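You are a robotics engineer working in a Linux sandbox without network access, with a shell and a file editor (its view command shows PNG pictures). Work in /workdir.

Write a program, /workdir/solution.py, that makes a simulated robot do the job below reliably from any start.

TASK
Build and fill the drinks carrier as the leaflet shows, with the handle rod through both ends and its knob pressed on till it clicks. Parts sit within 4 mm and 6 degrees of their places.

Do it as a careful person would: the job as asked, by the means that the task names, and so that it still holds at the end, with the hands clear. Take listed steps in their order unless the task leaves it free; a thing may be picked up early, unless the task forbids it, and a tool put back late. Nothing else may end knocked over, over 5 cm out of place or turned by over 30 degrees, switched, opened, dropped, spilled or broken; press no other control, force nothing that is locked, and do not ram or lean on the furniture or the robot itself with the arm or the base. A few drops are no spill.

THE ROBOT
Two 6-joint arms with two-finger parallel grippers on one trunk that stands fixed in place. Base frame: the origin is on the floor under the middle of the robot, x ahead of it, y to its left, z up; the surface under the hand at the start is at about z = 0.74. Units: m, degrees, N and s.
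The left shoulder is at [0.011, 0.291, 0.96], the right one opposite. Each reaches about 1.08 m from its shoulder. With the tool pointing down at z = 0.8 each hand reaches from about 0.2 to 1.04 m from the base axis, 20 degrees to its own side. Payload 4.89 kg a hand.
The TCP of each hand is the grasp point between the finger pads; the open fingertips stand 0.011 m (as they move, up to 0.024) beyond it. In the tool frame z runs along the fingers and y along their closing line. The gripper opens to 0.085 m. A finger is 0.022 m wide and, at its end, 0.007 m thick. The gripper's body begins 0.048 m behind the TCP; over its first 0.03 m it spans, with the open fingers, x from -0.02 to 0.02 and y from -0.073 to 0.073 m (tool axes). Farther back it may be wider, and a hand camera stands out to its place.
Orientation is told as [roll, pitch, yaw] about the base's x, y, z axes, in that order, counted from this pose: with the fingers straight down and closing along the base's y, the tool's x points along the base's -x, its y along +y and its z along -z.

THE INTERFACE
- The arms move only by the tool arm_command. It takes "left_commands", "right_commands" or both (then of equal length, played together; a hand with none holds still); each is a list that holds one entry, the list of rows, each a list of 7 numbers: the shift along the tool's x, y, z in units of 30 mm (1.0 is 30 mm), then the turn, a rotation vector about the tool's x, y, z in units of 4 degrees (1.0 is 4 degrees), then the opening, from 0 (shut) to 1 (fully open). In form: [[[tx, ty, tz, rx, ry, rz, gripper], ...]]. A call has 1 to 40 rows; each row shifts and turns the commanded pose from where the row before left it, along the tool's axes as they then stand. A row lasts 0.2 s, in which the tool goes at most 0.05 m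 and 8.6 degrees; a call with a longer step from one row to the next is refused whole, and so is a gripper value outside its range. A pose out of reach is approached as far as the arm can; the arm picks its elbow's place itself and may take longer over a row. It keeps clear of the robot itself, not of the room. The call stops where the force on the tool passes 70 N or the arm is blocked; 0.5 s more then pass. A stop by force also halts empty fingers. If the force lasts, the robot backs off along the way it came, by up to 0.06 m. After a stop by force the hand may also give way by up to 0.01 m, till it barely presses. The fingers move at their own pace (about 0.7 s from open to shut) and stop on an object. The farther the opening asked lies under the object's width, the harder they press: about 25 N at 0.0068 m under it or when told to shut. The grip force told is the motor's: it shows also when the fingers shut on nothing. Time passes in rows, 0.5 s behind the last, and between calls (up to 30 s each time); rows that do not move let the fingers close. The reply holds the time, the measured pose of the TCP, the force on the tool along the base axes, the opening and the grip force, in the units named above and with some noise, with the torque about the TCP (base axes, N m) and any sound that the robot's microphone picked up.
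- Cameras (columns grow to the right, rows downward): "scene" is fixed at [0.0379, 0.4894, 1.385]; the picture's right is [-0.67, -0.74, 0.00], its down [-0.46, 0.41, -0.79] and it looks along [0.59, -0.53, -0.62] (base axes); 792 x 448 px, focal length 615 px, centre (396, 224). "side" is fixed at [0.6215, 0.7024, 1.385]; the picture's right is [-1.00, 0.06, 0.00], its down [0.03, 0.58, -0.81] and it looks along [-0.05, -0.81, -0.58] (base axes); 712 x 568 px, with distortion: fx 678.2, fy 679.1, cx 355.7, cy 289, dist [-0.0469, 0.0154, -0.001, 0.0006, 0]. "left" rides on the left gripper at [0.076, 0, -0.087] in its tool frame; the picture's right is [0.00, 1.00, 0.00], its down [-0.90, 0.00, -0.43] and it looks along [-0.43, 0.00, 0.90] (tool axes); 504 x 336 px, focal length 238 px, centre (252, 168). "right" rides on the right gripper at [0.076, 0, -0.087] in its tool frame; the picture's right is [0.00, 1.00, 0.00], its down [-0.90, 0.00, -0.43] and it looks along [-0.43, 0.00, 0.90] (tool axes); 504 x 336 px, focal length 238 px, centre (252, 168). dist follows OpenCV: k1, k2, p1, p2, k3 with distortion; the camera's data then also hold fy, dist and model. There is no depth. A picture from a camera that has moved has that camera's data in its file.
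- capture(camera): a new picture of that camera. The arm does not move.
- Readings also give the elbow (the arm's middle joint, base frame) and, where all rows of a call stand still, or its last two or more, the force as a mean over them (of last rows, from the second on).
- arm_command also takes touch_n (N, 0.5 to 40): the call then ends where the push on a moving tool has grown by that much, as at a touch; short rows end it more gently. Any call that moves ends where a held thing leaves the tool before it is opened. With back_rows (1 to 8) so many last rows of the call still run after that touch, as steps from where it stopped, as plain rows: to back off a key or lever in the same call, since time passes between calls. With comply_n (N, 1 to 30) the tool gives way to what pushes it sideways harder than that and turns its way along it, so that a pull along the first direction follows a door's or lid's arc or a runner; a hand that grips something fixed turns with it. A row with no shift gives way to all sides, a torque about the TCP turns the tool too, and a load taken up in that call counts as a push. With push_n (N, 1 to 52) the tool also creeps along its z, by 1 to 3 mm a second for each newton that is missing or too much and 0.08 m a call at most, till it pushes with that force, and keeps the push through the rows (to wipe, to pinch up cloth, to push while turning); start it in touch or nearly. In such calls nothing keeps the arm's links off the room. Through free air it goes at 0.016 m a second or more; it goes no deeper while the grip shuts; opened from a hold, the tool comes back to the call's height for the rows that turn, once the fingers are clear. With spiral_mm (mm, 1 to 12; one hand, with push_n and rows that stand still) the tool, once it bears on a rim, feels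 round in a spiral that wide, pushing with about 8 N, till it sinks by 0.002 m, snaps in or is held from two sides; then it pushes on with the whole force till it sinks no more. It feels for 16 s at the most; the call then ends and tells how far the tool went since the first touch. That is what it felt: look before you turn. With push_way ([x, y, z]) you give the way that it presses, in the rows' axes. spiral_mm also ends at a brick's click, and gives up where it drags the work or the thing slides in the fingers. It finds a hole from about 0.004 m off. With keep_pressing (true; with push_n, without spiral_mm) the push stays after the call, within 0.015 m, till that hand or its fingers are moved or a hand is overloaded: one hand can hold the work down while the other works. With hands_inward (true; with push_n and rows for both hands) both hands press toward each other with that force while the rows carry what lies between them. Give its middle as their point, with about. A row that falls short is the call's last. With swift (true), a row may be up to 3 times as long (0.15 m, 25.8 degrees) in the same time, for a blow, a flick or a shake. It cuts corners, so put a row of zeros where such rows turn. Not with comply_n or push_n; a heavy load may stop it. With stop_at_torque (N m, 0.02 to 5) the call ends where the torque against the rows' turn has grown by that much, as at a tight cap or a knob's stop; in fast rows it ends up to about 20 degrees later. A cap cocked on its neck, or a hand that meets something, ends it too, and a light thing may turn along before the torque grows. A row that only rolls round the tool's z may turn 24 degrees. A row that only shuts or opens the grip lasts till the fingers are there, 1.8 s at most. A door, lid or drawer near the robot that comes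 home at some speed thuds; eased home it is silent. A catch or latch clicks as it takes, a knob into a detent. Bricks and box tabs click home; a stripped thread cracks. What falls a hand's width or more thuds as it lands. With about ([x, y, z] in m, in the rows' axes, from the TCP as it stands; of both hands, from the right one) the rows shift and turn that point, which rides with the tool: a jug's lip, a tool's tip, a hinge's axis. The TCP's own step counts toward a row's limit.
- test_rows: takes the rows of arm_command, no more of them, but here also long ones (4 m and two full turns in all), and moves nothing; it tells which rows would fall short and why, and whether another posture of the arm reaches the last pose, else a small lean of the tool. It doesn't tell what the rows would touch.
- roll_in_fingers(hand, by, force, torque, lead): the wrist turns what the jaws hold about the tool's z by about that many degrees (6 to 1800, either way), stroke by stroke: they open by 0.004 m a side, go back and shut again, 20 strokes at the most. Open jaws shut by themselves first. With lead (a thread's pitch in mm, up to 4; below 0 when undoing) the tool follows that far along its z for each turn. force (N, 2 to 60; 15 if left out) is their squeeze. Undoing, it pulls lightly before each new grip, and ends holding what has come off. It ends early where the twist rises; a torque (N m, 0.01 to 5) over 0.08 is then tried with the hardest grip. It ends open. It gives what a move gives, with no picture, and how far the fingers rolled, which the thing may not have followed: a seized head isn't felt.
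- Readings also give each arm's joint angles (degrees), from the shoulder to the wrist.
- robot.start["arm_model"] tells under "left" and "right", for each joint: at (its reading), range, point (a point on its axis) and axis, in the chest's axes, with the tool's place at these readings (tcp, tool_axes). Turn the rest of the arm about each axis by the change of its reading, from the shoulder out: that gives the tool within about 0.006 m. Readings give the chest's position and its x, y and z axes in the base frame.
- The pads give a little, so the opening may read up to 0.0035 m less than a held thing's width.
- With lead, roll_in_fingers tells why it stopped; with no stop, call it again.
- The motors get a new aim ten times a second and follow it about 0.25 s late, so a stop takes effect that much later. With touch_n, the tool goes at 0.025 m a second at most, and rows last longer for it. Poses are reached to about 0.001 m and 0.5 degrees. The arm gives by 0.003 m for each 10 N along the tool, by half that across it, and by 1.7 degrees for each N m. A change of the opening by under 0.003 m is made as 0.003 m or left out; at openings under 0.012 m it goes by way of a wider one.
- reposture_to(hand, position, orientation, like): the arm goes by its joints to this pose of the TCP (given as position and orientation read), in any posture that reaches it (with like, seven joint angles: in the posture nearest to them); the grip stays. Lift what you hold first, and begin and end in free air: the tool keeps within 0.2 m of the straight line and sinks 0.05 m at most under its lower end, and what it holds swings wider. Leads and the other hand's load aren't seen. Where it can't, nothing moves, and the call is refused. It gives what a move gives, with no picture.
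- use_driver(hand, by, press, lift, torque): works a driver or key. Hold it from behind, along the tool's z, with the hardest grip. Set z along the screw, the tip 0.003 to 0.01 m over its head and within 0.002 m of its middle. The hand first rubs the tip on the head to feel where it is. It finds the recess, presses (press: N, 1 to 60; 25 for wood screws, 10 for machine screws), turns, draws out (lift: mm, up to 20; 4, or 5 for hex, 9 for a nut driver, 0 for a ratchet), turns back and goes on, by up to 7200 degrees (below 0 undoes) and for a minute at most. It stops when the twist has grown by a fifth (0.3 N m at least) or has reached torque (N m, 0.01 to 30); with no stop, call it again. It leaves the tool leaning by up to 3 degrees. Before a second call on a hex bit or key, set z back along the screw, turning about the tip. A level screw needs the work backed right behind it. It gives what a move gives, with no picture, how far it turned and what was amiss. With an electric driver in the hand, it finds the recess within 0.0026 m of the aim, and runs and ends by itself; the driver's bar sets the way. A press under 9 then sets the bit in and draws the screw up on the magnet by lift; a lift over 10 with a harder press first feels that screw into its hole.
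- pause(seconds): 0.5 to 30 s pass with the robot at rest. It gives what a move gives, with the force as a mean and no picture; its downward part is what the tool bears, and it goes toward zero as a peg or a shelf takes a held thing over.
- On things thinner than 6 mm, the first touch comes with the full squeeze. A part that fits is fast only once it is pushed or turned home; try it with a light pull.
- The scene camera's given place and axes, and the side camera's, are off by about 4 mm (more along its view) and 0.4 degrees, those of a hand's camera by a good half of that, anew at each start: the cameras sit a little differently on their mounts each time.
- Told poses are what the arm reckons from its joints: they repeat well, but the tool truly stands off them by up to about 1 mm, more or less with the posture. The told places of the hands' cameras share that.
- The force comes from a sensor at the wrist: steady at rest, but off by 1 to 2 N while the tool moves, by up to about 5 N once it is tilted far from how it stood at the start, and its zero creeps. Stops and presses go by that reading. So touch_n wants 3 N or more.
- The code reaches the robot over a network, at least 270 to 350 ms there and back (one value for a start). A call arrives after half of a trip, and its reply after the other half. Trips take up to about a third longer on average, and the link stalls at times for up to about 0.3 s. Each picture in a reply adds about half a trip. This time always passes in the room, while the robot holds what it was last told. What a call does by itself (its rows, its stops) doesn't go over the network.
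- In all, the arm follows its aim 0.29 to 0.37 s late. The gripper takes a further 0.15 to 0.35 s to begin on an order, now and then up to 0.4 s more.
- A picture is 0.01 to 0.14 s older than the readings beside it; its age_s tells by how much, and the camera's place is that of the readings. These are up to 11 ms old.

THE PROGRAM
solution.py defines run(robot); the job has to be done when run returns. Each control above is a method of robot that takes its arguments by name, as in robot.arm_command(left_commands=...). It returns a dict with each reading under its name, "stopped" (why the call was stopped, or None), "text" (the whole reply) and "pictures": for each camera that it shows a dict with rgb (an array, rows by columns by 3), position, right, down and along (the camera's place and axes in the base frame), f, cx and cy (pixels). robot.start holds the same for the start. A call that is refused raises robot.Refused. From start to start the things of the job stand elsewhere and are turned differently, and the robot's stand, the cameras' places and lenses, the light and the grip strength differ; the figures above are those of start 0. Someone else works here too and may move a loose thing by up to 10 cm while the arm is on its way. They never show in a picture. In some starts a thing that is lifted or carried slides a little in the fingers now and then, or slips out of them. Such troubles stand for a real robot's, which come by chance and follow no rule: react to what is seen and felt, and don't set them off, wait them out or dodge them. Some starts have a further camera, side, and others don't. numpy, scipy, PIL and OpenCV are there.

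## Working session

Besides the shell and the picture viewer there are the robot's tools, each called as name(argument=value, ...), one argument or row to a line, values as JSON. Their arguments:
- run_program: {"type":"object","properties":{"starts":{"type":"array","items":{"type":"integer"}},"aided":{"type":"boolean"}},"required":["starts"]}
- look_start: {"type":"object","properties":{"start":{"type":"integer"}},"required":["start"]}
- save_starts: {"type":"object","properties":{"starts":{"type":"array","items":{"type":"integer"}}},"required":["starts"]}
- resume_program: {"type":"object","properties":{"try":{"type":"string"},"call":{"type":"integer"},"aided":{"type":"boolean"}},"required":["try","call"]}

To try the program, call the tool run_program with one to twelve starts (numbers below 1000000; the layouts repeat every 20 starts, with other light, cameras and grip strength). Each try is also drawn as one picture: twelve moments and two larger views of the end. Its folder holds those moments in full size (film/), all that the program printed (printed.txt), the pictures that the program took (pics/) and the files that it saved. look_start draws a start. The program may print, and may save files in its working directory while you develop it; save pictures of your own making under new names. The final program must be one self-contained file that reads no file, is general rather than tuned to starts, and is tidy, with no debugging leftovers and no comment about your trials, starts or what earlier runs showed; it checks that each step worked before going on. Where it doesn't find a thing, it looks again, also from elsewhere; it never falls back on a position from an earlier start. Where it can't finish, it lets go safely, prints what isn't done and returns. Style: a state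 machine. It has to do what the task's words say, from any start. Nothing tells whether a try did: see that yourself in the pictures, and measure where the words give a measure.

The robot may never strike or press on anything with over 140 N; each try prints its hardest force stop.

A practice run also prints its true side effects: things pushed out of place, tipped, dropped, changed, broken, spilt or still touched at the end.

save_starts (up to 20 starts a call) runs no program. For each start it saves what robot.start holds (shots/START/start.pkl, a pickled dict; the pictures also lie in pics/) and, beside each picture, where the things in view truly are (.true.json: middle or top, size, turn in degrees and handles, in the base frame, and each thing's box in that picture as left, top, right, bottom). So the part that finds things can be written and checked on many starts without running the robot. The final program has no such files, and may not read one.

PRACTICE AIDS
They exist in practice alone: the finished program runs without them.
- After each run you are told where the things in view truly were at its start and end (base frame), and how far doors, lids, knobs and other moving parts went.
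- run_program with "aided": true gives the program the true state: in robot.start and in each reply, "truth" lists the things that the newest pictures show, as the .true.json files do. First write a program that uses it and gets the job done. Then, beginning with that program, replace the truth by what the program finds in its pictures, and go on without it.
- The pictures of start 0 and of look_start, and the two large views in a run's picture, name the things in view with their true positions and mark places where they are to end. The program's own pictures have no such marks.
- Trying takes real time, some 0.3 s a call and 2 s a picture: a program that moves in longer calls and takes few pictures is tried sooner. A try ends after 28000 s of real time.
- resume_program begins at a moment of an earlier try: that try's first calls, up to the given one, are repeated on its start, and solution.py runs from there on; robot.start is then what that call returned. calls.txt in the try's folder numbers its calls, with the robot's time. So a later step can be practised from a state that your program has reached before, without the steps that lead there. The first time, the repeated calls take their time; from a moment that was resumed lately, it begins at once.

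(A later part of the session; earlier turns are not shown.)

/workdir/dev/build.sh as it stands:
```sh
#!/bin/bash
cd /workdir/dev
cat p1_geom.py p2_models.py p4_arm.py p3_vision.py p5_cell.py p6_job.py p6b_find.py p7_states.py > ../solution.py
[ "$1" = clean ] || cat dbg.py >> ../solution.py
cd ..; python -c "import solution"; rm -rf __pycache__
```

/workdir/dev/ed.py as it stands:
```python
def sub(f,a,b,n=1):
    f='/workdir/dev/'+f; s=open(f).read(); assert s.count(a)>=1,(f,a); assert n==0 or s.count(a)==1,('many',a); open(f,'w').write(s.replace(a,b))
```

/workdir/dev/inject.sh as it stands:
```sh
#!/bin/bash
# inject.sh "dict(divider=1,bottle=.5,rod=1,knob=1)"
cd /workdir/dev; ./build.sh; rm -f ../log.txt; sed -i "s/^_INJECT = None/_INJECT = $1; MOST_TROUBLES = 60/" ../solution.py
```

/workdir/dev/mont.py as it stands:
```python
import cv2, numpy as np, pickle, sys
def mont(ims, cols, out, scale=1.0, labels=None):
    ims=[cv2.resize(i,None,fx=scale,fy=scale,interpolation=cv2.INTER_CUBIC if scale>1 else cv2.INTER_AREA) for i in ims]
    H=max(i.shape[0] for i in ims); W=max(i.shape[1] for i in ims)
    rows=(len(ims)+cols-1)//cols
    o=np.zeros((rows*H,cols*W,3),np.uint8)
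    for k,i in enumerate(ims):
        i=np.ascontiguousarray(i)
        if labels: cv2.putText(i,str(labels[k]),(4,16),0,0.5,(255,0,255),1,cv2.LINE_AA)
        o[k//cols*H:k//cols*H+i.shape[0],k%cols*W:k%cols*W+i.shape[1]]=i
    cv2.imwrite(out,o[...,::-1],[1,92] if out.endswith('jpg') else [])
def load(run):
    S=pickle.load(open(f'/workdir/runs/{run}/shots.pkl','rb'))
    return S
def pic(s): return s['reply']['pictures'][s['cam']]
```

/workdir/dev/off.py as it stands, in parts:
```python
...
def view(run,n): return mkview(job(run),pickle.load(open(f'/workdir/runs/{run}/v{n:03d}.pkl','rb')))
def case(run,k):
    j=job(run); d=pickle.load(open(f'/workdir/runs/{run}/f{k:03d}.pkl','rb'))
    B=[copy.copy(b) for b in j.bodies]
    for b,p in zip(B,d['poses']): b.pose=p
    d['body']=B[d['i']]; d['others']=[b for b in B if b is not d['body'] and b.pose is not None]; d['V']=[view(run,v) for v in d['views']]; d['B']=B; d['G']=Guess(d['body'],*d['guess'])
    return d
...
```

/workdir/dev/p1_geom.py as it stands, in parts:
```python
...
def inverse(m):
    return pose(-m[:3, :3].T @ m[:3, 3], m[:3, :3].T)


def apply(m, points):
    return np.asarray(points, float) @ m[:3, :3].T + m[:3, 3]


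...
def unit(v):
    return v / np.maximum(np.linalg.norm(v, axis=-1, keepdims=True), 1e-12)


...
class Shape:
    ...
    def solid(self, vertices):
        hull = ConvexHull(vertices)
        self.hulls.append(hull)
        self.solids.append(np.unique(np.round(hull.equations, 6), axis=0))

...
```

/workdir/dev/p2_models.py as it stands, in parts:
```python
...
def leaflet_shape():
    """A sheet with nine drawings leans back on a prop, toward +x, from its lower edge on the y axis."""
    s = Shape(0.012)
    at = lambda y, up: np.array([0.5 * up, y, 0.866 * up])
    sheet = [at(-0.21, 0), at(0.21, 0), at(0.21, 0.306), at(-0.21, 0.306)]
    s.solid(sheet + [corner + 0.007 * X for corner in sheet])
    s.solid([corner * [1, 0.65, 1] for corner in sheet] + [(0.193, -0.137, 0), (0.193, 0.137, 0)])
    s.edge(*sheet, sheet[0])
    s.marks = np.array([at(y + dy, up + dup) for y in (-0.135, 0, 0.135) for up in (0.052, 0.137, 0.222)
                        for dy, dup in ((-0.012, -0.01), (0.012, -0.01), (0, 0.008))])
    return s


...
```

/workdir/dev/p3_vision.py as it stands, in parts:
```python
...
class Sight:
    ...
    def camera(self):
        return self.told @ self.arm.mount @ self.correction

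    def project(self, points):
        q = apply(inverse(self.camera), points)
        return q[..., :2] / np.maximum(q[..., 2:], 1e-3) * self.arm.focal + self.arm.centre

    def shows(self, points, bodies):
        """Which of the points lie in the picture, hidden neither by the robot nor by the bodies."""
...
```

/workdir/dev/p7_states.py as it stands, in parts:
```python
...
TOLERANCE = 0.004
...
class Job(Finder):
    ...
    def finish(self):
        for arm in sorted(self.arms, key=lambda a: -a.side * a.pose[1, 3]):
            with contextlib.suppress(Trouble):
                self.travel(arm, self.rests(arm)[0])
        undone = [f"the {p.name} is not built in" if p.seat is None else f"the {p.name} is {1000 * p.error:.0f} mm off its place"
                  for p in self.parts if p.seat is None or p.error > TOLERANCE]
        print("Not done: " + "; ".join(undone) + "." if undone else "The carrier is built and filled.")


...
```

View /workdir/tmp/a.jpg

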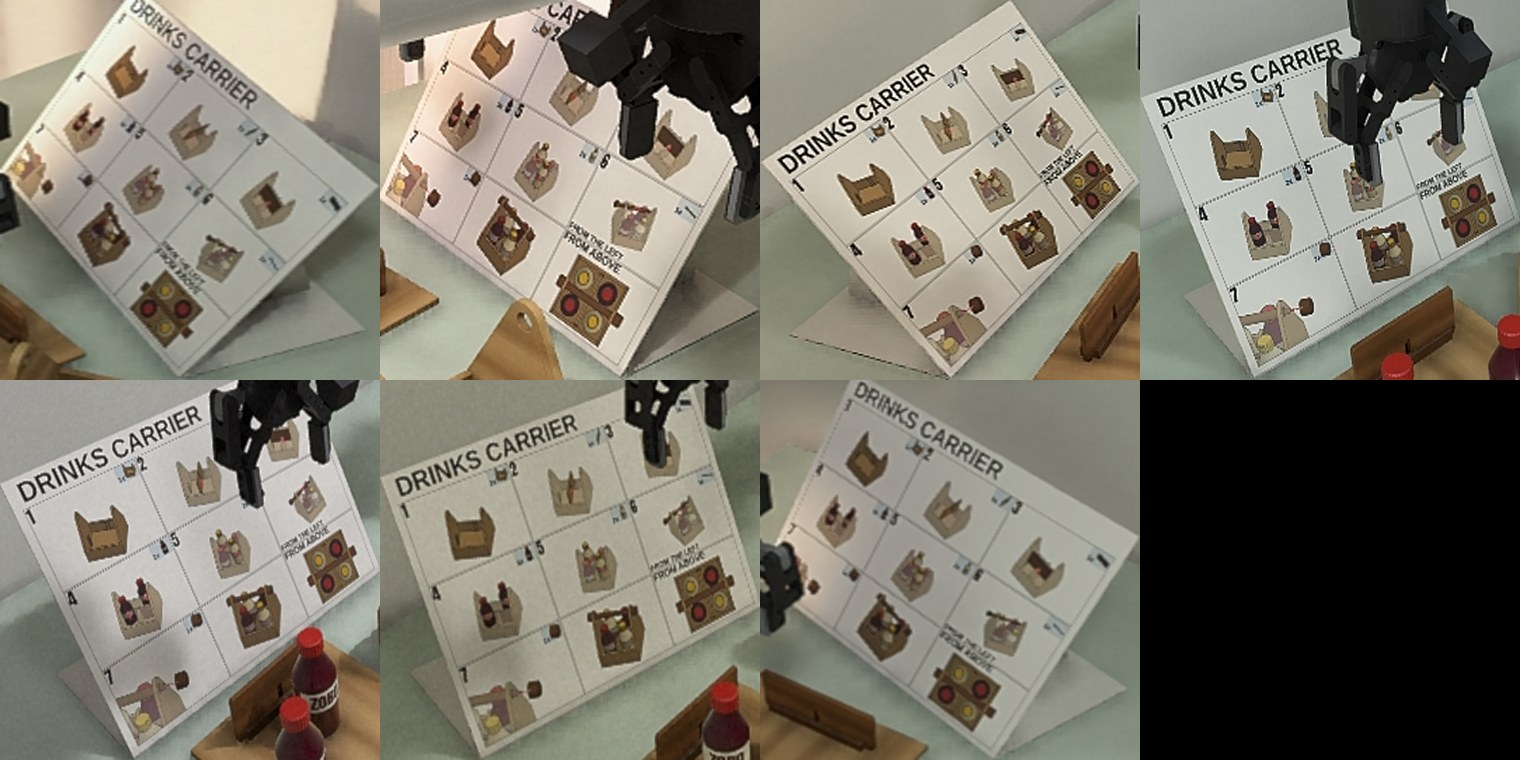

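View /workdir/runs/017_start110/film.png

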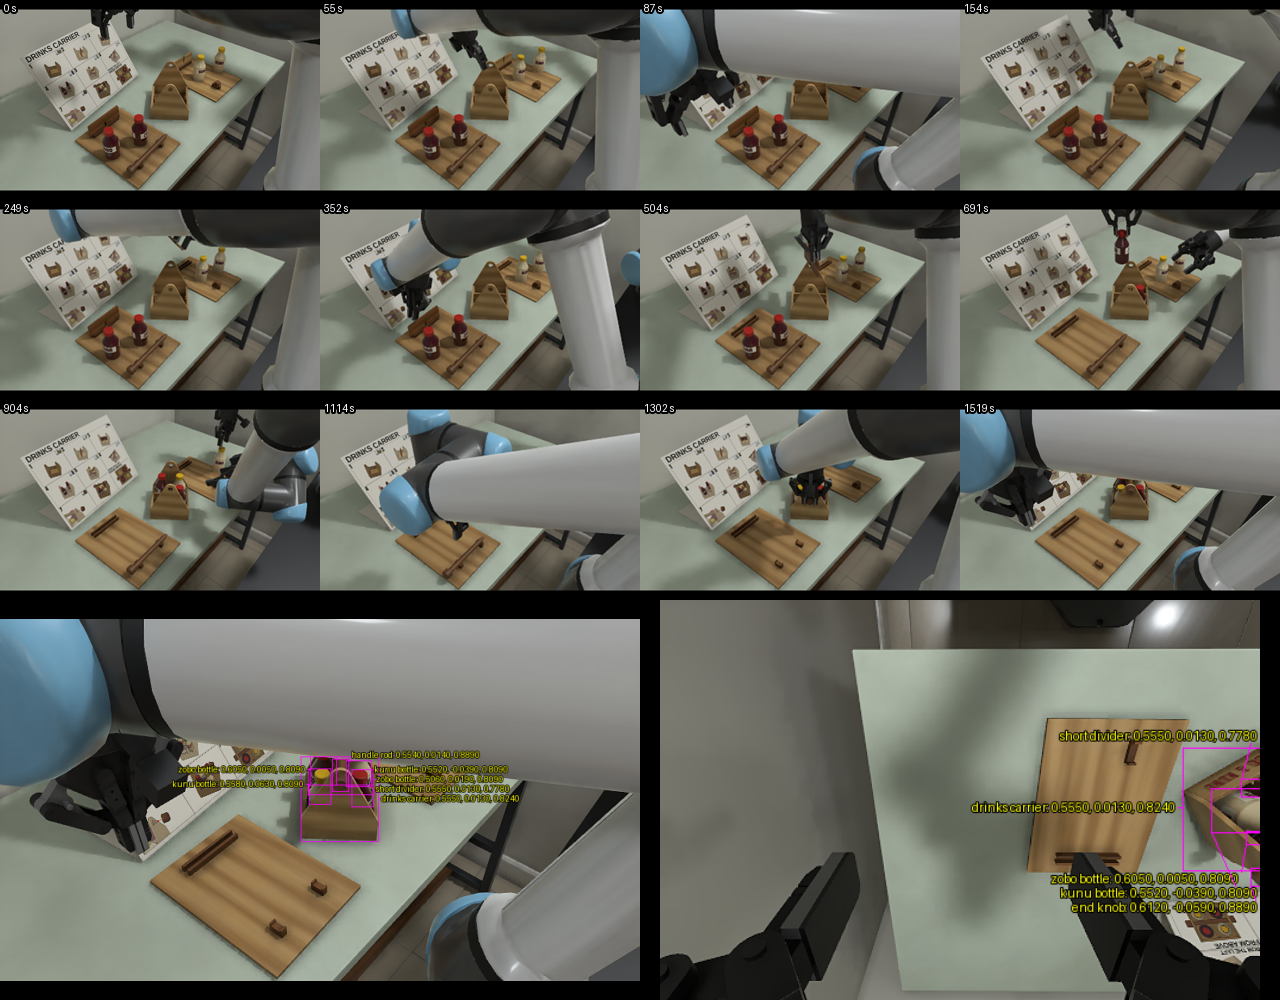

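View /workdir/start0/pics/000_side.png

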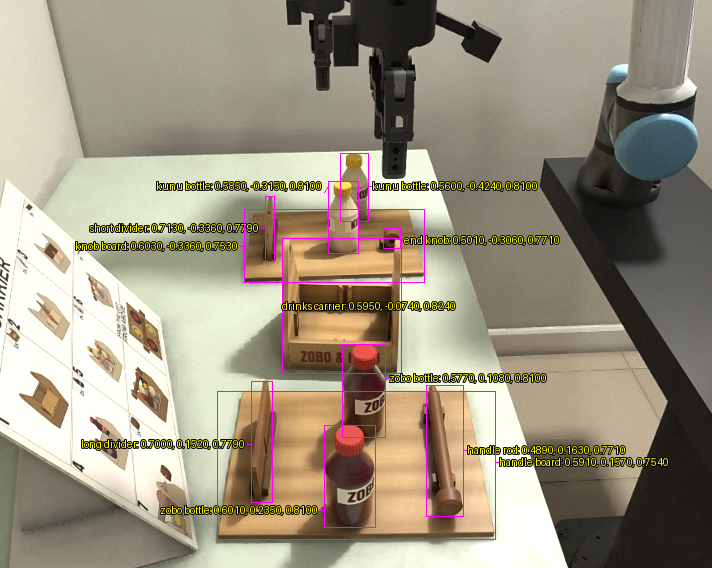

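View /workdir/tmp/leaf0.png

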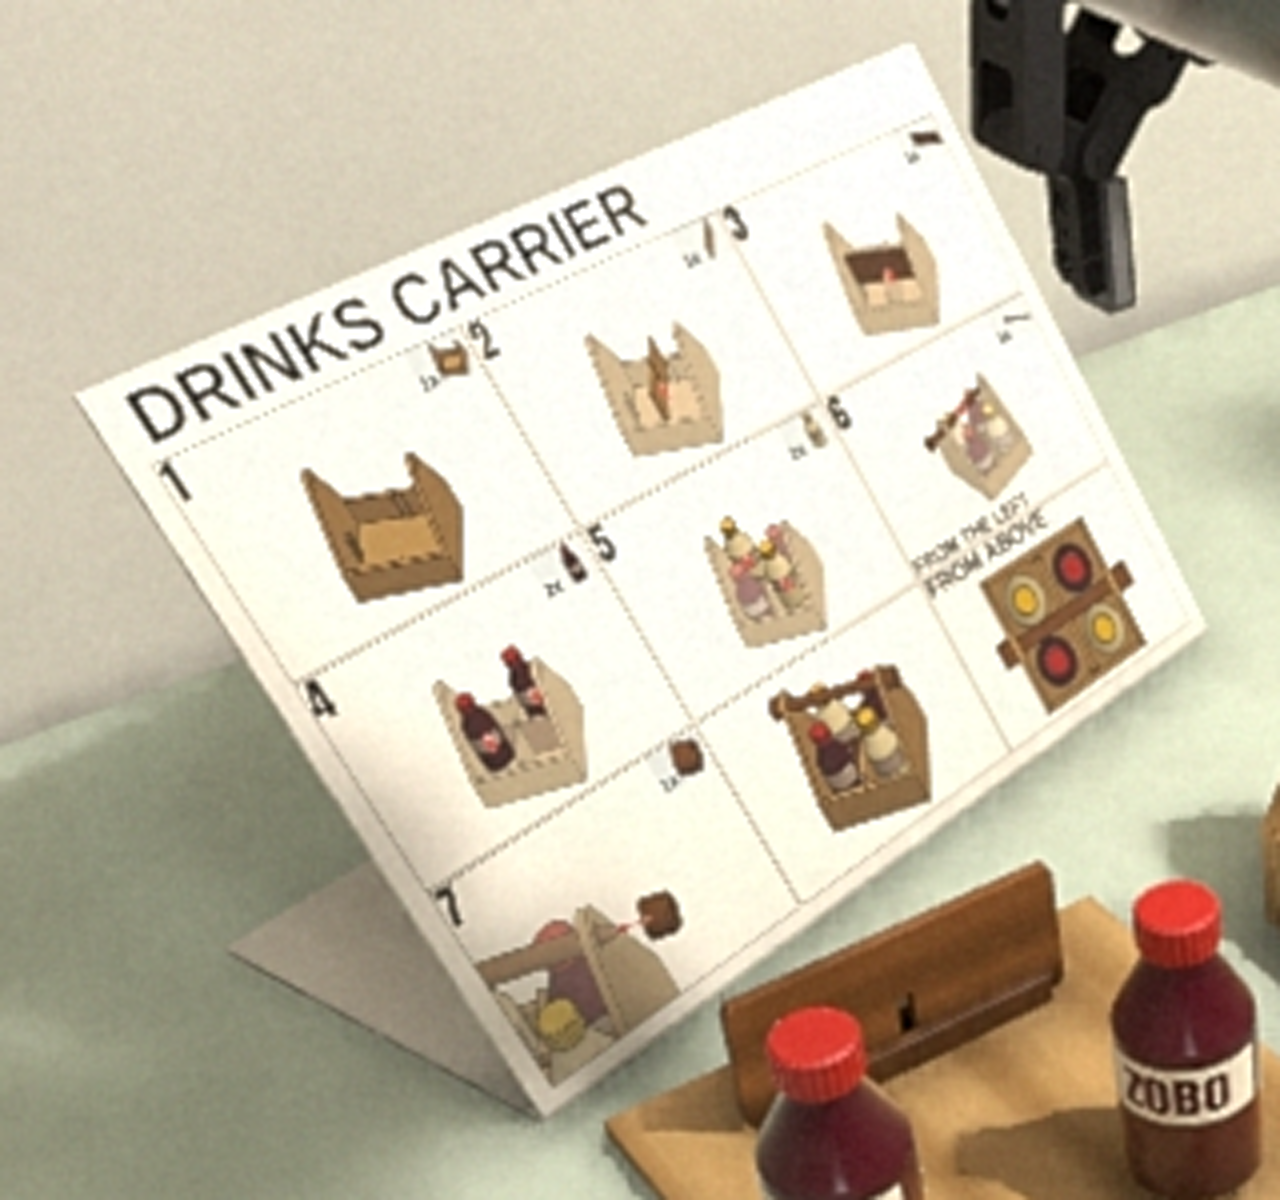

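```bash
cd /workdir/dev; python - <<'EOF'
from off import *
# rectified views of the carrier's four faces
run='016_start106'; d=case(run,3); C=d['B'][1].pose; best={}
for f in sorted(glob.glob(f'/workdir/runs/{run}/v*.pkl')):
    v=view(run,int(f[-7:-4])); eye=apply(inverse(C),v.camera[:3,3])
    for name,n,c in (('+y',Y,(0,.073,.025)),('-y',-Y,(0,-.073,.025)),('+x',X,(.079,0,.08)),('-x',-X,(-.079,0,.08))):
        r=eye-c; u=np.cross(Z,n); pts=apply(C,np.array([c+a*u+b*Z for a in(-.06,0,.06) for b in (-.02,.02)]))
        s=(unit(r)@n)/np.linalg.norm(r)*v.shows(pts,[]).mean()**4
        if s>best.get(name,(0,))[0]: best[name]=(s,v,n,np.array(c))
ims=[]
for name,(s,v,n,c) in best.items():
    b,a=np.mgrid[.1:-.1:-.0006,-.1:.1:.0006]; P=apply(C,c+a.reshape(-1,1)*np.cross(Z,n)+b.reshape(-1,1)*Z)
    ims.append(cv2.remap(v.rgb,v.project(P).reshape(*a.shape,2).astype(np.float32),None,cv2.INTER_CUBIC))
mont(ims,4,'/workdir/tmp/a.jpg',1,list(best))
EOF
```

```text
(no output)
```

View /workdir/tmp/a.jpg

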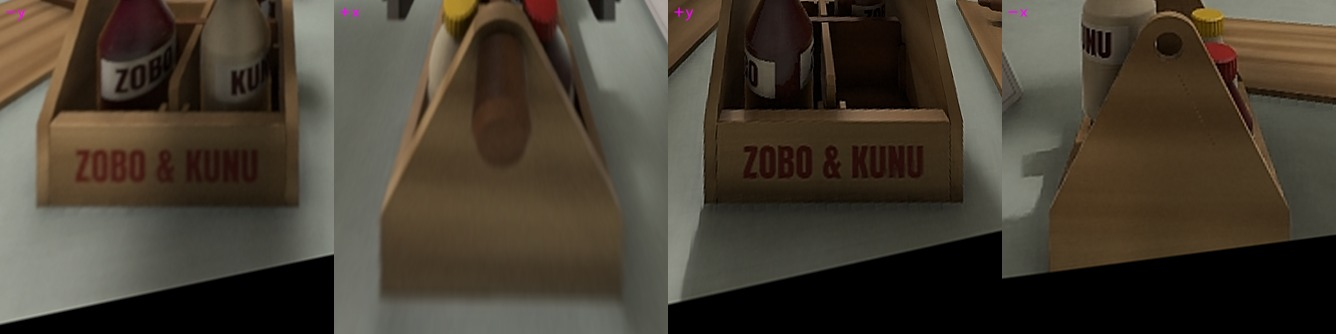

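```bash
cd /workdir/dev; python - <<'EOF'
from ed import sub
sub('p7_states.py','''        undone = [f"the {p.name} is not built in" if p.seat is None else f"the {p.name} is {1000 * p.error:.0f} mm off its place"
                  for p in self.parts if p.seat is None or p.error > TOLERANCE]
''','''        undone = [f"{p.name} not built in" if p.seat is None else f"{p.name} {1000 * p.error:.0f} mm off its place"
                  for p in self.parts if p.seat is None or p.error > TOLERANCE]
''')
EOF
./inject.sh "dict(divider=.5,bottle=.5,rod=.8,knob=1)"
```

```text
(no output)
```

run_program(
  starts=[112,115,118,111,105],
  aided=true,
)

```text
start 112: the program ran to its end; ended at 12 s after 8 calls; force stops 0; side effects: none; picture: runs/018_start112/film.png
truly, at the start (base frame, m): drinks carrier middle [0.491, 0.117, 0.824], turned -91.0 degrees; short divider middle [0.59, -0.141, 0.779], turned -87.0 degrees; long divider middle [0.584, 0.363, 0.779], turned -90.0 degrees; zobo bottle middle [0.442, 0.373, 0.81], turned -140.0 degrees; zobo bottle middle [0.522, 0.329, 0.81], turned 176.0 degrees; kunu bottle middle [0.52, -0.097, 0.81], turned 129.0 degrees; kunu bottle middle [0.522, -0.189, 0.81], turned -110.0 degrees; handle rod middle [0.373, 0.365, 0.771], turned 0.0 degrees; end knob middle [0.376, -0.122, 0.771], turned 3.0 degrees; carrier leaflet middle [0.77, 0.331, 0.873], turned -83.0 degrees; handle board middle [0.474, 0.364, 0.754], turned -90.0 degrees; knob board middle [0.48, -0.146, 0.753], turned -87.0 degrees
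truly, at the end (base frame, m): drinks carrier middle [0.491, 0.117, 0.824], turned -91.0 degrees; short divider middle [0.59, -0.141, 0.779], turned -87.0 degrees; long divider middle [0.584, 0.363, 0.779], turned -90.0 degrees; zobo bottle middle [0.442, 0.373, 0.81], turned -140.0 degrees; zobo bottle middle [0.522, 0.329, 0.81], turned 176.0 degrees; kunu bottle middle [0.52, -0.097, 0.81], turned 129.0 degrees; kunu bottle middle [0.522, -0.189, 0.81], turned -110.0 degrees; handle rod middle [0.373, 0.365, 0.771], turned 0.0 degrees; end knob middle [0.376, -0.122, 0.771], turned 3.0 degrees
CRASH

start 115: the program ran to its end; ended at 12 s after 8 calls; force stops 0; side effects: none; picture: runs/018_start115/film.png
truly, at the start (base frame, m): drinks carrier middle [0.434, 0.015, 0.824], turned 2.0 degrees; short divider middle [0.58, -0.204, 0.779], turned -86.0 degrees; long divider middle [0.535, 0.288, 0.779], turned -100.0 degrees; zobo bottle middle [0.431, 0.4, 0.81], turned -84.0 degrees; zobo bottle middle [0.457, 0.265, 0.81], turned 42.0 degrees; kunu bottle middle [0.476, -0.164, 0.81], turned -86.0 degrees; kunu bottle middle [0.431, -0.265, 0.81], turned 149.0 degrees; handle rod middle [0.327, 0.327, 0.771], turned -10.0 degrees; end knob middle [0.366, -0.19, 0.771], turned 4.0 degrees; knob board middle [0.47, -0.212, 0.753], turned -86.0 degrees; handle board middle [0.427, 0.308, 0.754], turned -100.0 degrees; carrier leaflet middle [0.773, 0.283, 0.873], turned -76.0 degrees
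truly, at the end (base frame, m): drinks carrier middle [0.434, 0.015, 0.824], turned 2.0 degrees; short divider middle [0.58, -0.204, 0.779], turned -86.0 degrees; long divider middle [0.535, 0.288, 0.779], turned -100.0 degrees; zobo bottle middle [0.431, 0.4, 0.81], turned -84.0 degrees; zobo bottle middle [0.457, 0.265, 0.81], turned 42.0 degrees; kunu bottle middle [0.476, -0.164, 0.81], turned -86.0 degrees; kunu bottle middle [0.431, -0.265, 0.81], turned 149.0 degrees; handle rod middle [0.327, 0.327, 0.771], turned -10.0 degrees; end knob middle [0.366, -0.19, 0.771], turned 4.0 degrees
CRASH

start 118: the program ran to its end; ended at 11 s after 8 calls; force stops 0; side effects: none; picture: runs/018_start118/film.png
truly, at the start (base frame, m): drinks carrier middle [0.483, -0.093, 0.824], turned -68.0 degrees; short divider middle [0.523, -0.355, 0.779], turned -98.0 degrees; long divider middle [0.56, 0.186, 0.779], turned -80.0 degrees; zobo bottle middle [0.42, 0.24, 0.81], turned 165.0 degrees; zobo bottle middle [0.423, 0.139, 0.81], turned -164.0 degrees; kunu bottle middle [0.46, -0.313, 0.81], turned -102.0 degrees; kunu bottle middle [0.39, -0.421, 0.81], turned -39.0 degrees; handle rod middle [0.352, 0.15, 0.771], turned 10.0 degrees; end knob middle [0.317, -0.297, 0.771], turned -7.0 degrees; carrier leaflet middle [0.794, 0.115, 0.873], turned -92.0 degrees; knob board middle [0.414, -0.34, 0.753], turned -98.0 degrees; handle board middle [0.452, 0.167, 0.754], turned -80.0 degrees
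truly, at the end (base frame, m): drinks carrier middle [0.483, -0.093, 0.824], turned -68.0 degrees; short divider middle [0.523, -0.355, 0.779], turned -98.0 degrees; long divider middle [0.56, 0.186, 0.779], turned -80.0 degrees; zobo bottle middle [0.42, 0.24, 0.81], turned 165.0 degrees; zobo bottle middle [0.423, 0.139, 0.81], turned -164.0 degrees; kunu bottle middle [0.46, -0.313, 0.81], turned -102.0 degrees; kunu bottle middle [0.39, -0.421, 0.81], turned -39.0 degrees; handle rod middle [0.352, 0.15, 0.771], turned 10.0 degrees; end knob middle [0.317, -0.297, 0.771], turned -7.0 degrees
CRASH

start 111: the program ran to its end; ended at 11 s after 8 calls; force stops 0; side effects: none; picture: runs/018_start111/film.png
truly, at the start (base frame, m): drinks carrier middle [0.523, 0.123, 0.824], turned 39.0 degrees; short divider middle [0.595, -0.14, 0.779], turned -90.0 degrees; long divider middle [0.591, 0.36, 0.779], turned -91.0 degrees; zobo bottle middle [0.481, 0.447, 0.81], turned -34.0 degrees; zobo bottle middle [0.439, 0.335, 0.81], turned 79.0 degrees; kunu bottle middle [0.509, -0.131, 0.81], turned 76.0 degrees; kunu bottle middle [0.454, -0.217, 0.81], turned 27.0 degrees; handle rod middle [0.38, 0.366, 0.771], turned -1.0 degrees; end knob middle [0.383, -0.11, 0.771], turned 0.0 degrees; knob board middle [0.485, -0.14, 0.753], turned -90.0 degrees; carrier leaflet middle [0.792, 0.283, 0.873], turned -92.0 degrees; handle board middle [0.481, 0.362, 0.754], turned -91.0 degrees
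truly, at the end (base frame, m): drinks carrier middle [0.523, 0.123, 0.824], turned 39.0 degrees; short divider middle [0.595, -0.14, 0.779], turned -90.0 degrees; long divider middle [0.591, 0.36, 0.779], turned -91.0 degrees; zobo bottle middle [0.481, 0.447, 0.81], turned -34.0 degrees; zobo bottle middle [0.439, 0.335, 0.81], turned 79.0 degrees; kunu bottle middle [0.509, -0.131, 0.81], turned 76.0 degrees; kunu bottle middle [0.454, -0.217, 0.81], turned 27.0 degrees; handle rod middle [0.38, 0.366, 0.771], turned -1.0 degrees; end knob middle [0.383, -0.11, 0.771], turned 0.0 degrees
CRASH

start 105: the program ran to its end; ended at 13 s after 8 calls; force stops 0; side effects: none; picture: runs/018_start105/film.png
truly, at the start (base frame, m): drinks carrier middle [0.445, -0.085, 0.824], turned -175.0 degrees; short divider middle [0.569, -0.318, 0.779], turned -96.0 degrees; long divider middle [0.525, 0.25, 0.779], turned -80.0 degrees; zobo bottle middle [0.396, 0.285, 0.81], turned 26.0 degrees; zobo bottle middle [0.47, 0.194, 0.81], turned 119.0 degrees; kunu bottle middle [0.451, -0.267, 0.81], turned 132.0 degrees; kunu bottle middle [0.415, -0.351, 0.81], turned 74.0 degrees; handle rod middle [0.316, 0.214, 0.771], turned 10.0 degrees; end knob middle [0.361, -0.264, 0.771], turned -6.0 degrees; carrier leaflet middle [0.744, 0.158, 0.873], turned -88.0 degrees; handle board middle [0.416, 0.231, 0.754], turned -80.0 degrees; knob board middle [0.459, -0.305, 0.753], turned -96.0 degrees
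truly, at the end (base frame, m): drinks carrier middle [0.445, -0.085, 0.824], turned -175.0 degrees; short divider middle [0.569, -0.318, 0.779], turned -96.0 degrees; long divider middle [0.525, 0.25, 0.779], turned -80.0 degrees; zobo bottle middle [0.396, 0.285, 0.81], turned 26.0 degrees; zobo bottle middle [0.47, 0.194, 0.81], turned 119.0 degrees; kunu bottle middle [0.451, -0.267, 0.81], turned 132.0 degrees; kunu bottle middle [0.415, -0.351, 0.81], turned 74.0 degrees; handle rod middle [0.316, 0.214, 0.771], turned 10.0 degrees; end knob middle [0.361, -0.264, 0.771], turned -6.0 degrees
CRASH
```

```bash
cd /workdir; tail -14 runs/018_start105/log.txt | cut -c1-200
```

```text
                                 ^^^^^^^^^^^^^^^^^^^^^^^^^^^^^^^^^^^
  File "solution.py", line 737, in <genexpr>
    scores = np.concatenate([sum(view.scores(body.shape, axes[i:i + 2000], places[i:i + 2000], *both)
                                 ~~~~~~~~~~~^^^^^^^^^^^^^^^^^^^^^^^^^^^^^^^^^^^^^^^^^^^^^^^^^^^^^^^^^
  File "solution.py", line 693, in scores
    directions, points, tangents = shape.aspects
                                   ^^^^^^^^^^^^^
    val = self.func(instance)
  File "solution.py", line 212, in aspects
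    some = shown[np.linspace(0, len(shown) - 1, 47 if np.ptp(self.bounds) < 0.2 else 101).astype(int)]
           ~~~~~^^^^^^^^^^^^^^^^^^^^^^^^^^^^^^^^^^^^^^^^^^^^^^^^^^^^^^^^^^^^^^^^^^^^^^^^^^^^^^^^^^^^^^
IndexError: index 0 is out of bounds for axis 0 with size 0
```

```bash
cd /workdir/dev; python - <<'EOF'
from ed import sub
sub('p2_models.py','''    s.solid(sheet + [corner + 0.007 * X for corner in sheet])
''','''    s.solid(sheet + [at(0, 0.153) + 0.02 * X])
''')
EOF
cat f20.sh t_survey.py; time ./f20.sh t_survey.py
```

```text
#!/bin/bash
export OMP_NUM_THREADS=1 OPENBLAS_NUM_THREADS=1
(python ${1:-fake.py} 0 1 2 3 4 5 6 7 8 9 > ../tmp/f1.txt 2>&1 &  python ${1:-fake.py} 10 11 12 13 14 15 16 17 18 19 > ../tmp/f2.txt 2>&1; wait); cat ../tmp/f1.txt ../tmp/f2.txt | uniq | cut -c1-220
from t_plan import *
for s in map(int,sys.argv[1:]):
    arms,V,T=setup(s); V=V[:4]; j=job_of(s); true=[b.pose for b in j.bodies]; t0=time.process_time()
    for b in j.bodies[1:]: b.pose=None
    j.overview=lambda: V; j.look_round=lambda *a: []; txt=''
    try: j.survey()
    except Trouble as e: txt+=str(e)
    for b in j.bodies[1:]:
        if b.pose is None: txt+=f' {b.name} NONE!!!'; continue
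        e=min(np.linalg.norm((b.pose-t)[:2,3]) for o,t in zip(j.bodies,true) if o.name==b.name); f=fit([about(b,STANDING/4)],V,j.known())[0]
        txt+=f' {b.name[:2]} {1000*e:.0f}/{f.support:.2f}'+('!!!' if e>.008 else '')
    t1=time.process_time()-t0
    print(s,txt,f'{t1:.0f}s',[b.name for b in j.review(V,j.furniture+j.parts)],flush=True)
0  ca 4/0.78 le 6/0.85 ha 4/0.78 kn 5/0.75 sh 5/0.69 lo 4/0.65 zo 4/0.69 zo 5/0.67 ku 7/0.74 ku 7/0.64 ha 4/0.66 en 5/0.62 22s []
1  ca 0/0.76 le 3/0.85 ha 1/0.82 kn 1/0.80 sh 2/0.78 lo 1/0.68 zo 2/0.75 zo 1/0.72 ku 1/0.76 ku 1/0.81 ha 2/0.60 en 1/0.73 20s []
2  ca 1/0.76 le 0/0.75 ha 1/0.82 kn 1/0.82 sh 1/0.76 lo 1/0.75 zo 1/0.79 zo 1/0.68 ku 1/0.81 ku 1/0.70 ha 2/0.66 en 2/0.83 19s []
3  ca 1/0.76 le 2/0.88 ha 1/0.79 kn 1/0.74 sh 1/0.61 lo 1/0.77 zo 1/0.80 zo 2/0.68 ku 1/0.82 ku 2/0.83 ha 1/0.64 en 1/0.60 20s []
4  ca 1/0.74 le 2/0.94 ha 1/0.74 kn 4/0.71 sh 4/0.68 lo 1/0.63 zo 3/0.63 zo 3/0.73 ku 4/0.74 ku 2/0.70 ha 2/0.55 en 3/0.50 20s []
5  ca 2/0.75 le 2/0.67 ha 1/0.84 kn 1/0.69 sh 0/0.61 lo 2/0.76 zo 1/0.73 zo 2/0.61 ku 5/0.77 ku 3/0.66 ha 1/0.58 en 1/0.65 20s []
6  ca 2/0.80 le 2/0.80 ha 1/0.79 kn 3/0.83 sh 2/0.76 lo 1/0.73 zo 1/0.68 zo 2/0.72 ku 3/0.86 ku 3/0.82 ha 1/0.56 en 2/0.69 21s []
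7  ca 2/0.80 le 7/0.85 ha 3/0.79 kn 2/0.83 sh 2/0.65 lo 2/0.72 zo 2/0.67 zo 3/0.74 ku 2/0.81 ku 4/0.73 ha 2/0.59 en 2/0.70 20s []
8  ca 2/0.80 le 4/0.89 ha 2/0.82 kn 2/0.80 sh 3/0.76 lo 2/0.72 zo 1/0.74 zo 0/0.74 ku 2/0.78 ku 2/0.83 ha 3/0.70 en 2/0.69 19s []
9  ca 3/0.73 le 3/0.91 ha 3/0.74 kn 1/0.75 sh 1/0.63 lo 3/0.81 zo 3/0.62 zo 3/0.68 ku 2/0.81 ku 2/0.68 ha 4/0.65 en 1/0.60 20s []
10  ca 4/0.80 le 4/0.89 ha 3/0.78 kn 3/0.71 sh 3/0.61 lo 4/0.67 zo 3/0.77 zo 3/0.74 ku 3/0.72 ku 4/0.71 ha 4/0.56 en 4/0.57 23s []
11  ca 1/0.78 le 1/0.93 ha 0/0.75 kn 1/0.81 sh 1/0.64 lo 0/0.61 zo 1/0.68 zo 1/0.59 ku 0/0.85 ku 0/0.84 ha 0/0.59 en 1/0.67 21s []
12  ca 2/0.69 le 3/0.75 ha 2/0.74 kn 3/0.73 sh 2/0.67 lo 2/0.61 zo 2/0.62 zo 2/0.62 ku 2/0.72 ku 2/0.70 ha 2/0.56 en 3/0.51 20s []
13  ca 2/0.85 le 5/0.96 ha 2/0.84 kn 2/0.85 sh 2/0.72 lo 2/0.79 zo 3/0.77 zo 3/0.79 ku 2/0.89 ku 2/0.82 ha 2/0.66 en 1/0.78 20s []
14  ca 4/0.80 le 3/0.83 ha 4/0.80 kn 2/0.85 sh 3/0.79 lo 4/0.81 zo 4/0.78 zo 4/0.80 ku 1/0.79 ku 0/0.79 ha 4/0.66 en 2/0.75 20s []
15  ca 5/0.77 le 3/0.65 ha 4/0.71 kn 4/0.76 sh 4/0.80 lo 4/0.71 zo 3/0.74 zo 2/0.59 ku 6/0.86 ku 4/0.81 ha 5/0.67 en 4/0.72 20s []
16  ca 2/0.60 le 4/0.83 ha 3/0.67 kn 3/0.69 sh 3/0.62 lo 3/0.73 zo 3/0.59 zo 3/0.65 ku 4/0.73 ku 4/0.79 ha 3/0.60 en 3/0.57 21s []
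17  ca 1/0.80 le 6/0.77 ha 1/0.80 kn 1/0.82 sh 1/0.74 lo 1/0.71 zo 3/0.85 zo 2/0.70 ku 1/0.85 ku 1/0.76 ha 1/0.71 en 2/0.79 20s []
18  ca 3/0.72 le 5/0.75 ha 1/0.74 kn 4/0.79 sh 4/0.66 lo 1/0.71 zo 4/0.55 zo 3/0.56 ku 1/0.83 ku 1/0.73 ha 1/0.58 en 4/0.57 20s []
19  ca 4/0.80 le 10/0.81!!! ha 3/0.82 kn 3/0.82 sh 4/0.76 lo 4/0.84 zo 4/0.82 zo 4/0.77 ku 4/0.82 ku 3/0.87 ha 2/0.69 en 3/0.73 20s []
real	3m53.294s
user	7m32.052s
sys	0m4.226s
```

```bash
cd /workdir/dev; ./inject.sh "dict(divider=.5,bottle=.5,rod=.8,knob=1)"
```

```text
(no output)
```

run_program(
  starts=[112,115,118,111,105],
  aided=true,
)

```text
start 112: the program ran to its end; ended at 1602 s after 632 calls; force stops 0; side effects: none; picture: runs/019_start112/film.png
truly, at the start (base frame, m): drinks carrier middle [0.491, 0.117, 0.824], turned -91.0 degrees; short divider middle [0.59, -0.141, 0.779], turned -87.0 degrees; long divider middle [0.584, 0.363, 0.779], turned -90.0 degrees; zobo bottle middle [0.442, 0.373, 0.81], turned -140.0 degrees; zobo bottle middle [0.522, 0.329, 0.81], turned 176.0 degrees; kunu bottle middle [0.52, -0.097, 0.81], turned 129.0 degrees; kunu bottle middle [0.522, -0.189, 0.81], turned -110.0 degrees; handle rod middle [0.373, 0.365, 0.771], turned 0.0 degrees; end knob middle [0.376, -0.122, 0.771], turned 3.0 degrees; carrier leaflet middle [0.77, 0.331, 0.873], turned -83.0 degrees; handle board middle [0.474, 0.364, 0.754], turned -90.0 degrees; knob board middle [0.48, -0.146, 0.753], turned -87.0 degrees
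truly, at the end (base frame, m): drinks carrier middle [0.491, 0.118, 0.824], turned -91.0 degrees; short divider middle [0.49, 0.118, 0.778], turned 179.0 degrees; long divider middle [0.49, 0.119, 0.778], turned -91.0 degrees; zobo bottle middle [0.456, 0.153, 0.809], turned 103.0 degrees; zobo bottle middle [0.524, 0.08, 0.809], turned 79.0 degrees; kunu bottle middle [0.525, 0.154, 0.809], turned 92.0 degrees; kunu bottle middle [0.457, 0.082, 0.809], turned -21.0 degrees; handle rod middle [0.491, 0.121, 0.889], turned -1.0 degrees; end knob middle [0.489, 0.026, 0.889], turned 179.0 degrees; handle board middle [0.474, 0.364, 0.754], turned -90.0 degrees
grasp: the long divider slipped out of the fingers
carry: the zobo bottle slipped out of the fingers
grasp: the zobo bottle slipped out of the fingers
grasp: the zobo bottle slipped out of the fingers
grasp: the kunu bottle slipped out of the fingers
carry: the kunu bottle slipped out of the fingers
grasp: the handle rod slipped out of the fingers
carry: the end knob slipped out of the fingers
The carrier is built and filled.

start 115: the program ran to its end; ended at 1434 s after 596 calls; force stops 0; side effects: none; picture: runs/019_start115/film.png
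truly, at the start (base frame, m): drinks carrier middle [0.434, 0.015, 0.824], turned 2.0 degrees; short divider middle [0.58, -0.204, 0.779], turned -86.0 degrees; long divider middle [0.535, 0.288, 0.779], turned -100.0 degrees; zobo bottle middle [0.431, 0.4, 0.81], turned -84.0 degrees; zobo bottle middle [0.457, 0.265, 0.81], turned 42.0 degrees; kunu bottle middle [0.476, -0.164, 0.81], turned -86.0 degrees; kunu bottle middle [0.431, -0.265, 0.81], turned 149.0 degrees; handle rod middle [0.327, 0.327, 0.771], turned -10.0 degrees; end knob middle [0.366, -0.19, 0.771], turned 4.0 degrees; knob board middle [0.47, -0.212, 0.753], turned -86.0 degrees; handle board middle [0.427, 0.308, 0.754], turned -100.0 degrees; carrier leaflet middle [0.773, 0.283, 0.873], turned -76.0 degrees
truly, at the end (base frame, m): drinks carrier middle [0.436, 0.015, 0.824], turned 2.0 degrees; short divider middle [0.436, 0.015, 0.778], turned -88.0 degrees; long divider middle [0.437, 0.014, 0.778], turned 2.0 degrees; zobo bottle middle [0.399, -0.02, 0.809], turned -142.0 degrees; zobo bottle middle [0.472, 0.05, 0.809], turned 21.0 degrees; kunu bottle middle [0.475, -0.018, 0.809], turned -84.0 degrees; kunu bottle middle [0.398, 0.047, 0.809], turned -178.0 degrees; handle rod middle [0.433, 0.014, 0.889], turned 92.0 degrees; end knob middle [0.527, 0.018, 0.889], turned -88.0 degrees; handle board middle [0.427, 0.308, 0.754], turned -100.0 degrees
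carry: the zobo bottle slipped out of the fingers
carry: the kunu bottle slipped out of the fingers
grasp: the kunu bottle slipped out of the fingers
carry: the handle rod slipped out of the fingers
grasp: the end knob slipped out of the fingers
The carrier is built and filled.

start 118: the program ran to its end; ended at 1806 s after 831 calls; force stops 0; side effects: none; picture: runs/019_start118/film.png
truly, at the start (base frame, m): drinks carrier middle [0.483, -0.093, 0.824], turned -68.0 degrees; short divider middle [0.523, -0.355, 0.779], turned -98.0 degrees; long divider middle [0.56, 0.186, 0.779], turned -80.0 degrees; zobo bottle middle [0.42, 0.24, 0.81], turned 165.0 degrees; zobo bottle middle [0.423, 0.139, 0.81], turned -164.0 degrees; kunu bottle middle [0.46, -0.313, 0.81], turned -102.0 degrees; kunu bottle middle [0.39, -0.421, 0.81], turned -39.0 degrees; handle rod middle [0.352, 0.15, 0.771], turned 10.0 degrees; end knob middle [0.317, -0.297, 0.771], turned -7.0 degrees; carrier leaflet middle [0.794, 0.115, 0.873], turned -92.0 degrees; knob board middle [0.414, -0.34, 0.753], turned -98.0 degrees; handle board middle [0.452, 0.167, 0.754], turned -80.0 degrees
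truly, at the end (base frame, m): drinks carrier middle [0.487, -0.108, 0.824], turned -65.0 degrees; short divider middle [0.487, -0.108, 0.778], turned -155.0 degrees; long divider middle [0.487, -0.107, 0.778], turned -65.0 degrees; zobo bottle middle [0.532, -0.122, 0.809], turned 104.0 degrees; zobo bottle middle [0.437, -0.082, 0.809], turned 161.0 degrees; kunu bottle middle [0.5, -0.053, 0.809], turned -131.0 degrees; kunu bottle middle [0.467, -0.149, 0.809], turned -46.0 degrees; handle rod middle [0.482, -0.098, 0.888], turned 30.0 degrees; end knob middle [0.306, -0.257, 0.76], turned -43.0 degrees; knob board middle [0.414, -0.34, 0.753], turned -98.0 degrees
r way for the left arm
survey: there is no clear way for the left arm
survey: there is no clear way for the left arm
survey: there is no clear way for the left arm
survey: there is no clear way for the left arm
survey: there is no clear way for the left arm
survey: there is no clear way for the left arm
survey: there is no clear way for the left arm
survey: there is no clear way for the left arm
survey: there is no clear way for the left arm
survey: there is no clear way for the left arm
survey: there is no clear way for the left arm
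survey: there is no clear way for the left arm
survey: there is no clear way for the left arm
survey: there is no clear way for the left arm
survey: there is no clear way for the left arm
survey: there is no clear way for the left arm
survey: there is no clear way for the left arm
survey: there is no clear way for the left arm
survey: there is no clear way for the left arm
survey: there is no clear way for the left arm
survey: there is no clear way for the left arm
survey: there is no clear way for the left arm
survey: there is no clear way for the left arm
survey: there is no clear way for the left arm
survey: there is no clear way for the left arm
survey: there is no clear way for the left arm
survey: there is no clear way for the left arm
survey: there is no clear way for the left arm
survey: there is no clear way for the left arm
survey: there is no clear way for the left arm
survey: there is no clear way for the left arm
survey: there is no clear way for the left arm
survey: there is no clear way for the left arm
survey: there is no clear way for the left arm
survey: there is no clear way for the left arm
survey: there is no clear way for the left arm
survey: there is no clear way for the left arm
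survey: there is no clear way for the left arm
survey: there is no clear way for the left arm
survey: there is no clear way for the left arm
survey: there is no clear way for the left arm
survey: there is no clear way for the left arm
survey: there is no clear way for the left arm
survey: there is no clear way for the left arm
survey: there is no clear way for the left arm
survey: there is no clear way for the left arm
survey: there is no clear way for the left arm
survey: there is no clear way for the left arm
survey: there is no clear way for the left arm
survey: there is no clear way for the left arm
survey: there is no clear way for the left arm
survey: there is no clear way for the left arm
Not done: end knob not built in.

start 111: the program ran to its end; ended at 1510 s after 620 calls; force stops 0; side effects: none; picture: runs/019_start111/film.png
truly, at the start (base frame, m): drinks carrier middle [0.523, 0.123, 0.824], turned 39.0 degrees; short divider middle [0.595, -0.14, 0.779], turned -90.0 degrees; long divider middle [0.591, 0.36, 0.779], turned -91.0 degrees; zobo bottle middle [0.481, 0.447, 0.81], turned -34.0 degrees; zobo bottle middle [0.439, 0.335, 0.81], turned 79.0 degrees; kunu bottle middle [0.509, -0.131, 0.81], turned 76.0 degrees; kunu bottle middle [0.454, -0.217, 0.81], turned 27.0 degrees; handle rod middle [0.38, 0.366, 0.771], turned -1.0 degrees; end knob middle [0.383, -0.11, 0.771], turned 0.0 degrees; knob board middle [0.485, -0.14, 0.753], turned -90.0 degrees; carrier leaflet middle [0.792, 0.283, 0.873], turned -92.0 degrees; handle board middle [0.481, 0.362, 0.754], turned -91.0 degrees
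truly, at the end (base frame, m): drinks carrier middle [0.523, 0.124, 0.824], turned 39.0 degrees; short divider middle [0.522, 0.124, 0.778], turned 129.0 degrees; long divider middle [0.522, 0.124, 0.778], turned 39.0 degrees; zobo bottle middle [0.515, 0.073, 0.809], turned -57.0 degrees; zobo bottle middle [0.53, 0.173, 0.809], turned 90.0 degrees; kunu bottle middle [0.473, 0.129, 0.809], turned -73.0 degrees; kunu bottle middle [0.574, 0.121, 0.809], turned 68.0 degrees; handle rod middle [0.524, 0.126, 0.889], turned 129.0 degrees; end knob middle [0.452, 0.066, 0.889], turned -51.0 degrees; handle board middle [0.481, 0.362, 0.754], turned -91.0 degrees
carry: the short divider slipped out of the fingers
carry: the kunu bottle slipped out of the fingers
carry: the handle rod slipped out of the fingers
carry: the end knob slipped out of the fingers
The carrier is built and filled.

start 105: the program ran to its end; ended at 1000 s after 332 calls; force stops 0; side effects: none; picture: runs/019_start105/film.png
truly, at the start (base frame, m): drinks carrier middle [0.445, -0.085, 0.824], turned -175.0 degrees; short divider middle [0.569, -0.318, 0.779], turned -96.0 degrees; long divider middle [0.525, 0.25, 0.779], turned -80.0 degrees; zobo bottle middle [0.396, 0.285, 0.81], turned 26.0 degrees; zobo bottle middle [0.47, 0.194, 0.81], turned 119.0 degrees; kunu bottle middle [0.451, -0.267, 0.81], turned 132.0 degrees; kunu bottle middle [0.415, -0.351, 0.81], turned 74.0 degrees; handle rod middle [0.316, 0.214, 0.771], turned 10.0 degrees; end knob middle [0.361, -0.264, 0.771], turned -6.0 degrees; carrier leaflet middle [0.744, 0.158, 0.873], turned -88.0 degrees; handle board middle [0.416, 0.231, 0.754], turned -80.0 degrees; knob board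 middle [0.459, -0.305, 0.753], turned -96.0 degrees
truly, at the end (base frame, m): drinks carrier middle [0.445, -0.085, 0.824], turned -175.0 degrees; short divider middle [0.443, -0.089, 0.774], turned -99.0 degrees; long divider middle [0.525, 0.25, 0.779], turned -80.0 degrees; zobo bottle middle [0.396, 0.285, 0.81], turned 26.0 degrees; zobo bottle middle [0.47, 0.194, 0.81], turned 119.0 degrees; kunu bottle middle [0.451, -0.267, 0.81], turned 132.0 degrees; kunu bottle middle [0.415, -0.351, 0.81], turned 74.0 degrees; handle rod middle [0.316, 0.214, 0.771], turned 10.0 degrees; end knob middle [0.361, -0.264, 0.771], turned -6.0 degrees; knob board middle [0.459, -0.305, 0.753], turned -96.0 degrees; handle board middle [0.416, 0.231, 0.754], turned -80.0 degrees
carry: the short divider slipped out of the fingers
drag: no grip suits the short divider
drag: no grip suits the short divider
drag: no grip suits the short divider
drag: no grip suits the short divider
drag: no grip suits the short divider
drag: no grip suits the short divider
drag: no grip suits the short divider
drag: no grip suits the short divider
Not done: short divider not built in; long divider not built in; zobo bottle not built in; zobo bottle not built in; kunu bottle not built in; kunu bottle not built in; handle rod not built in; end knob not built in.
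```

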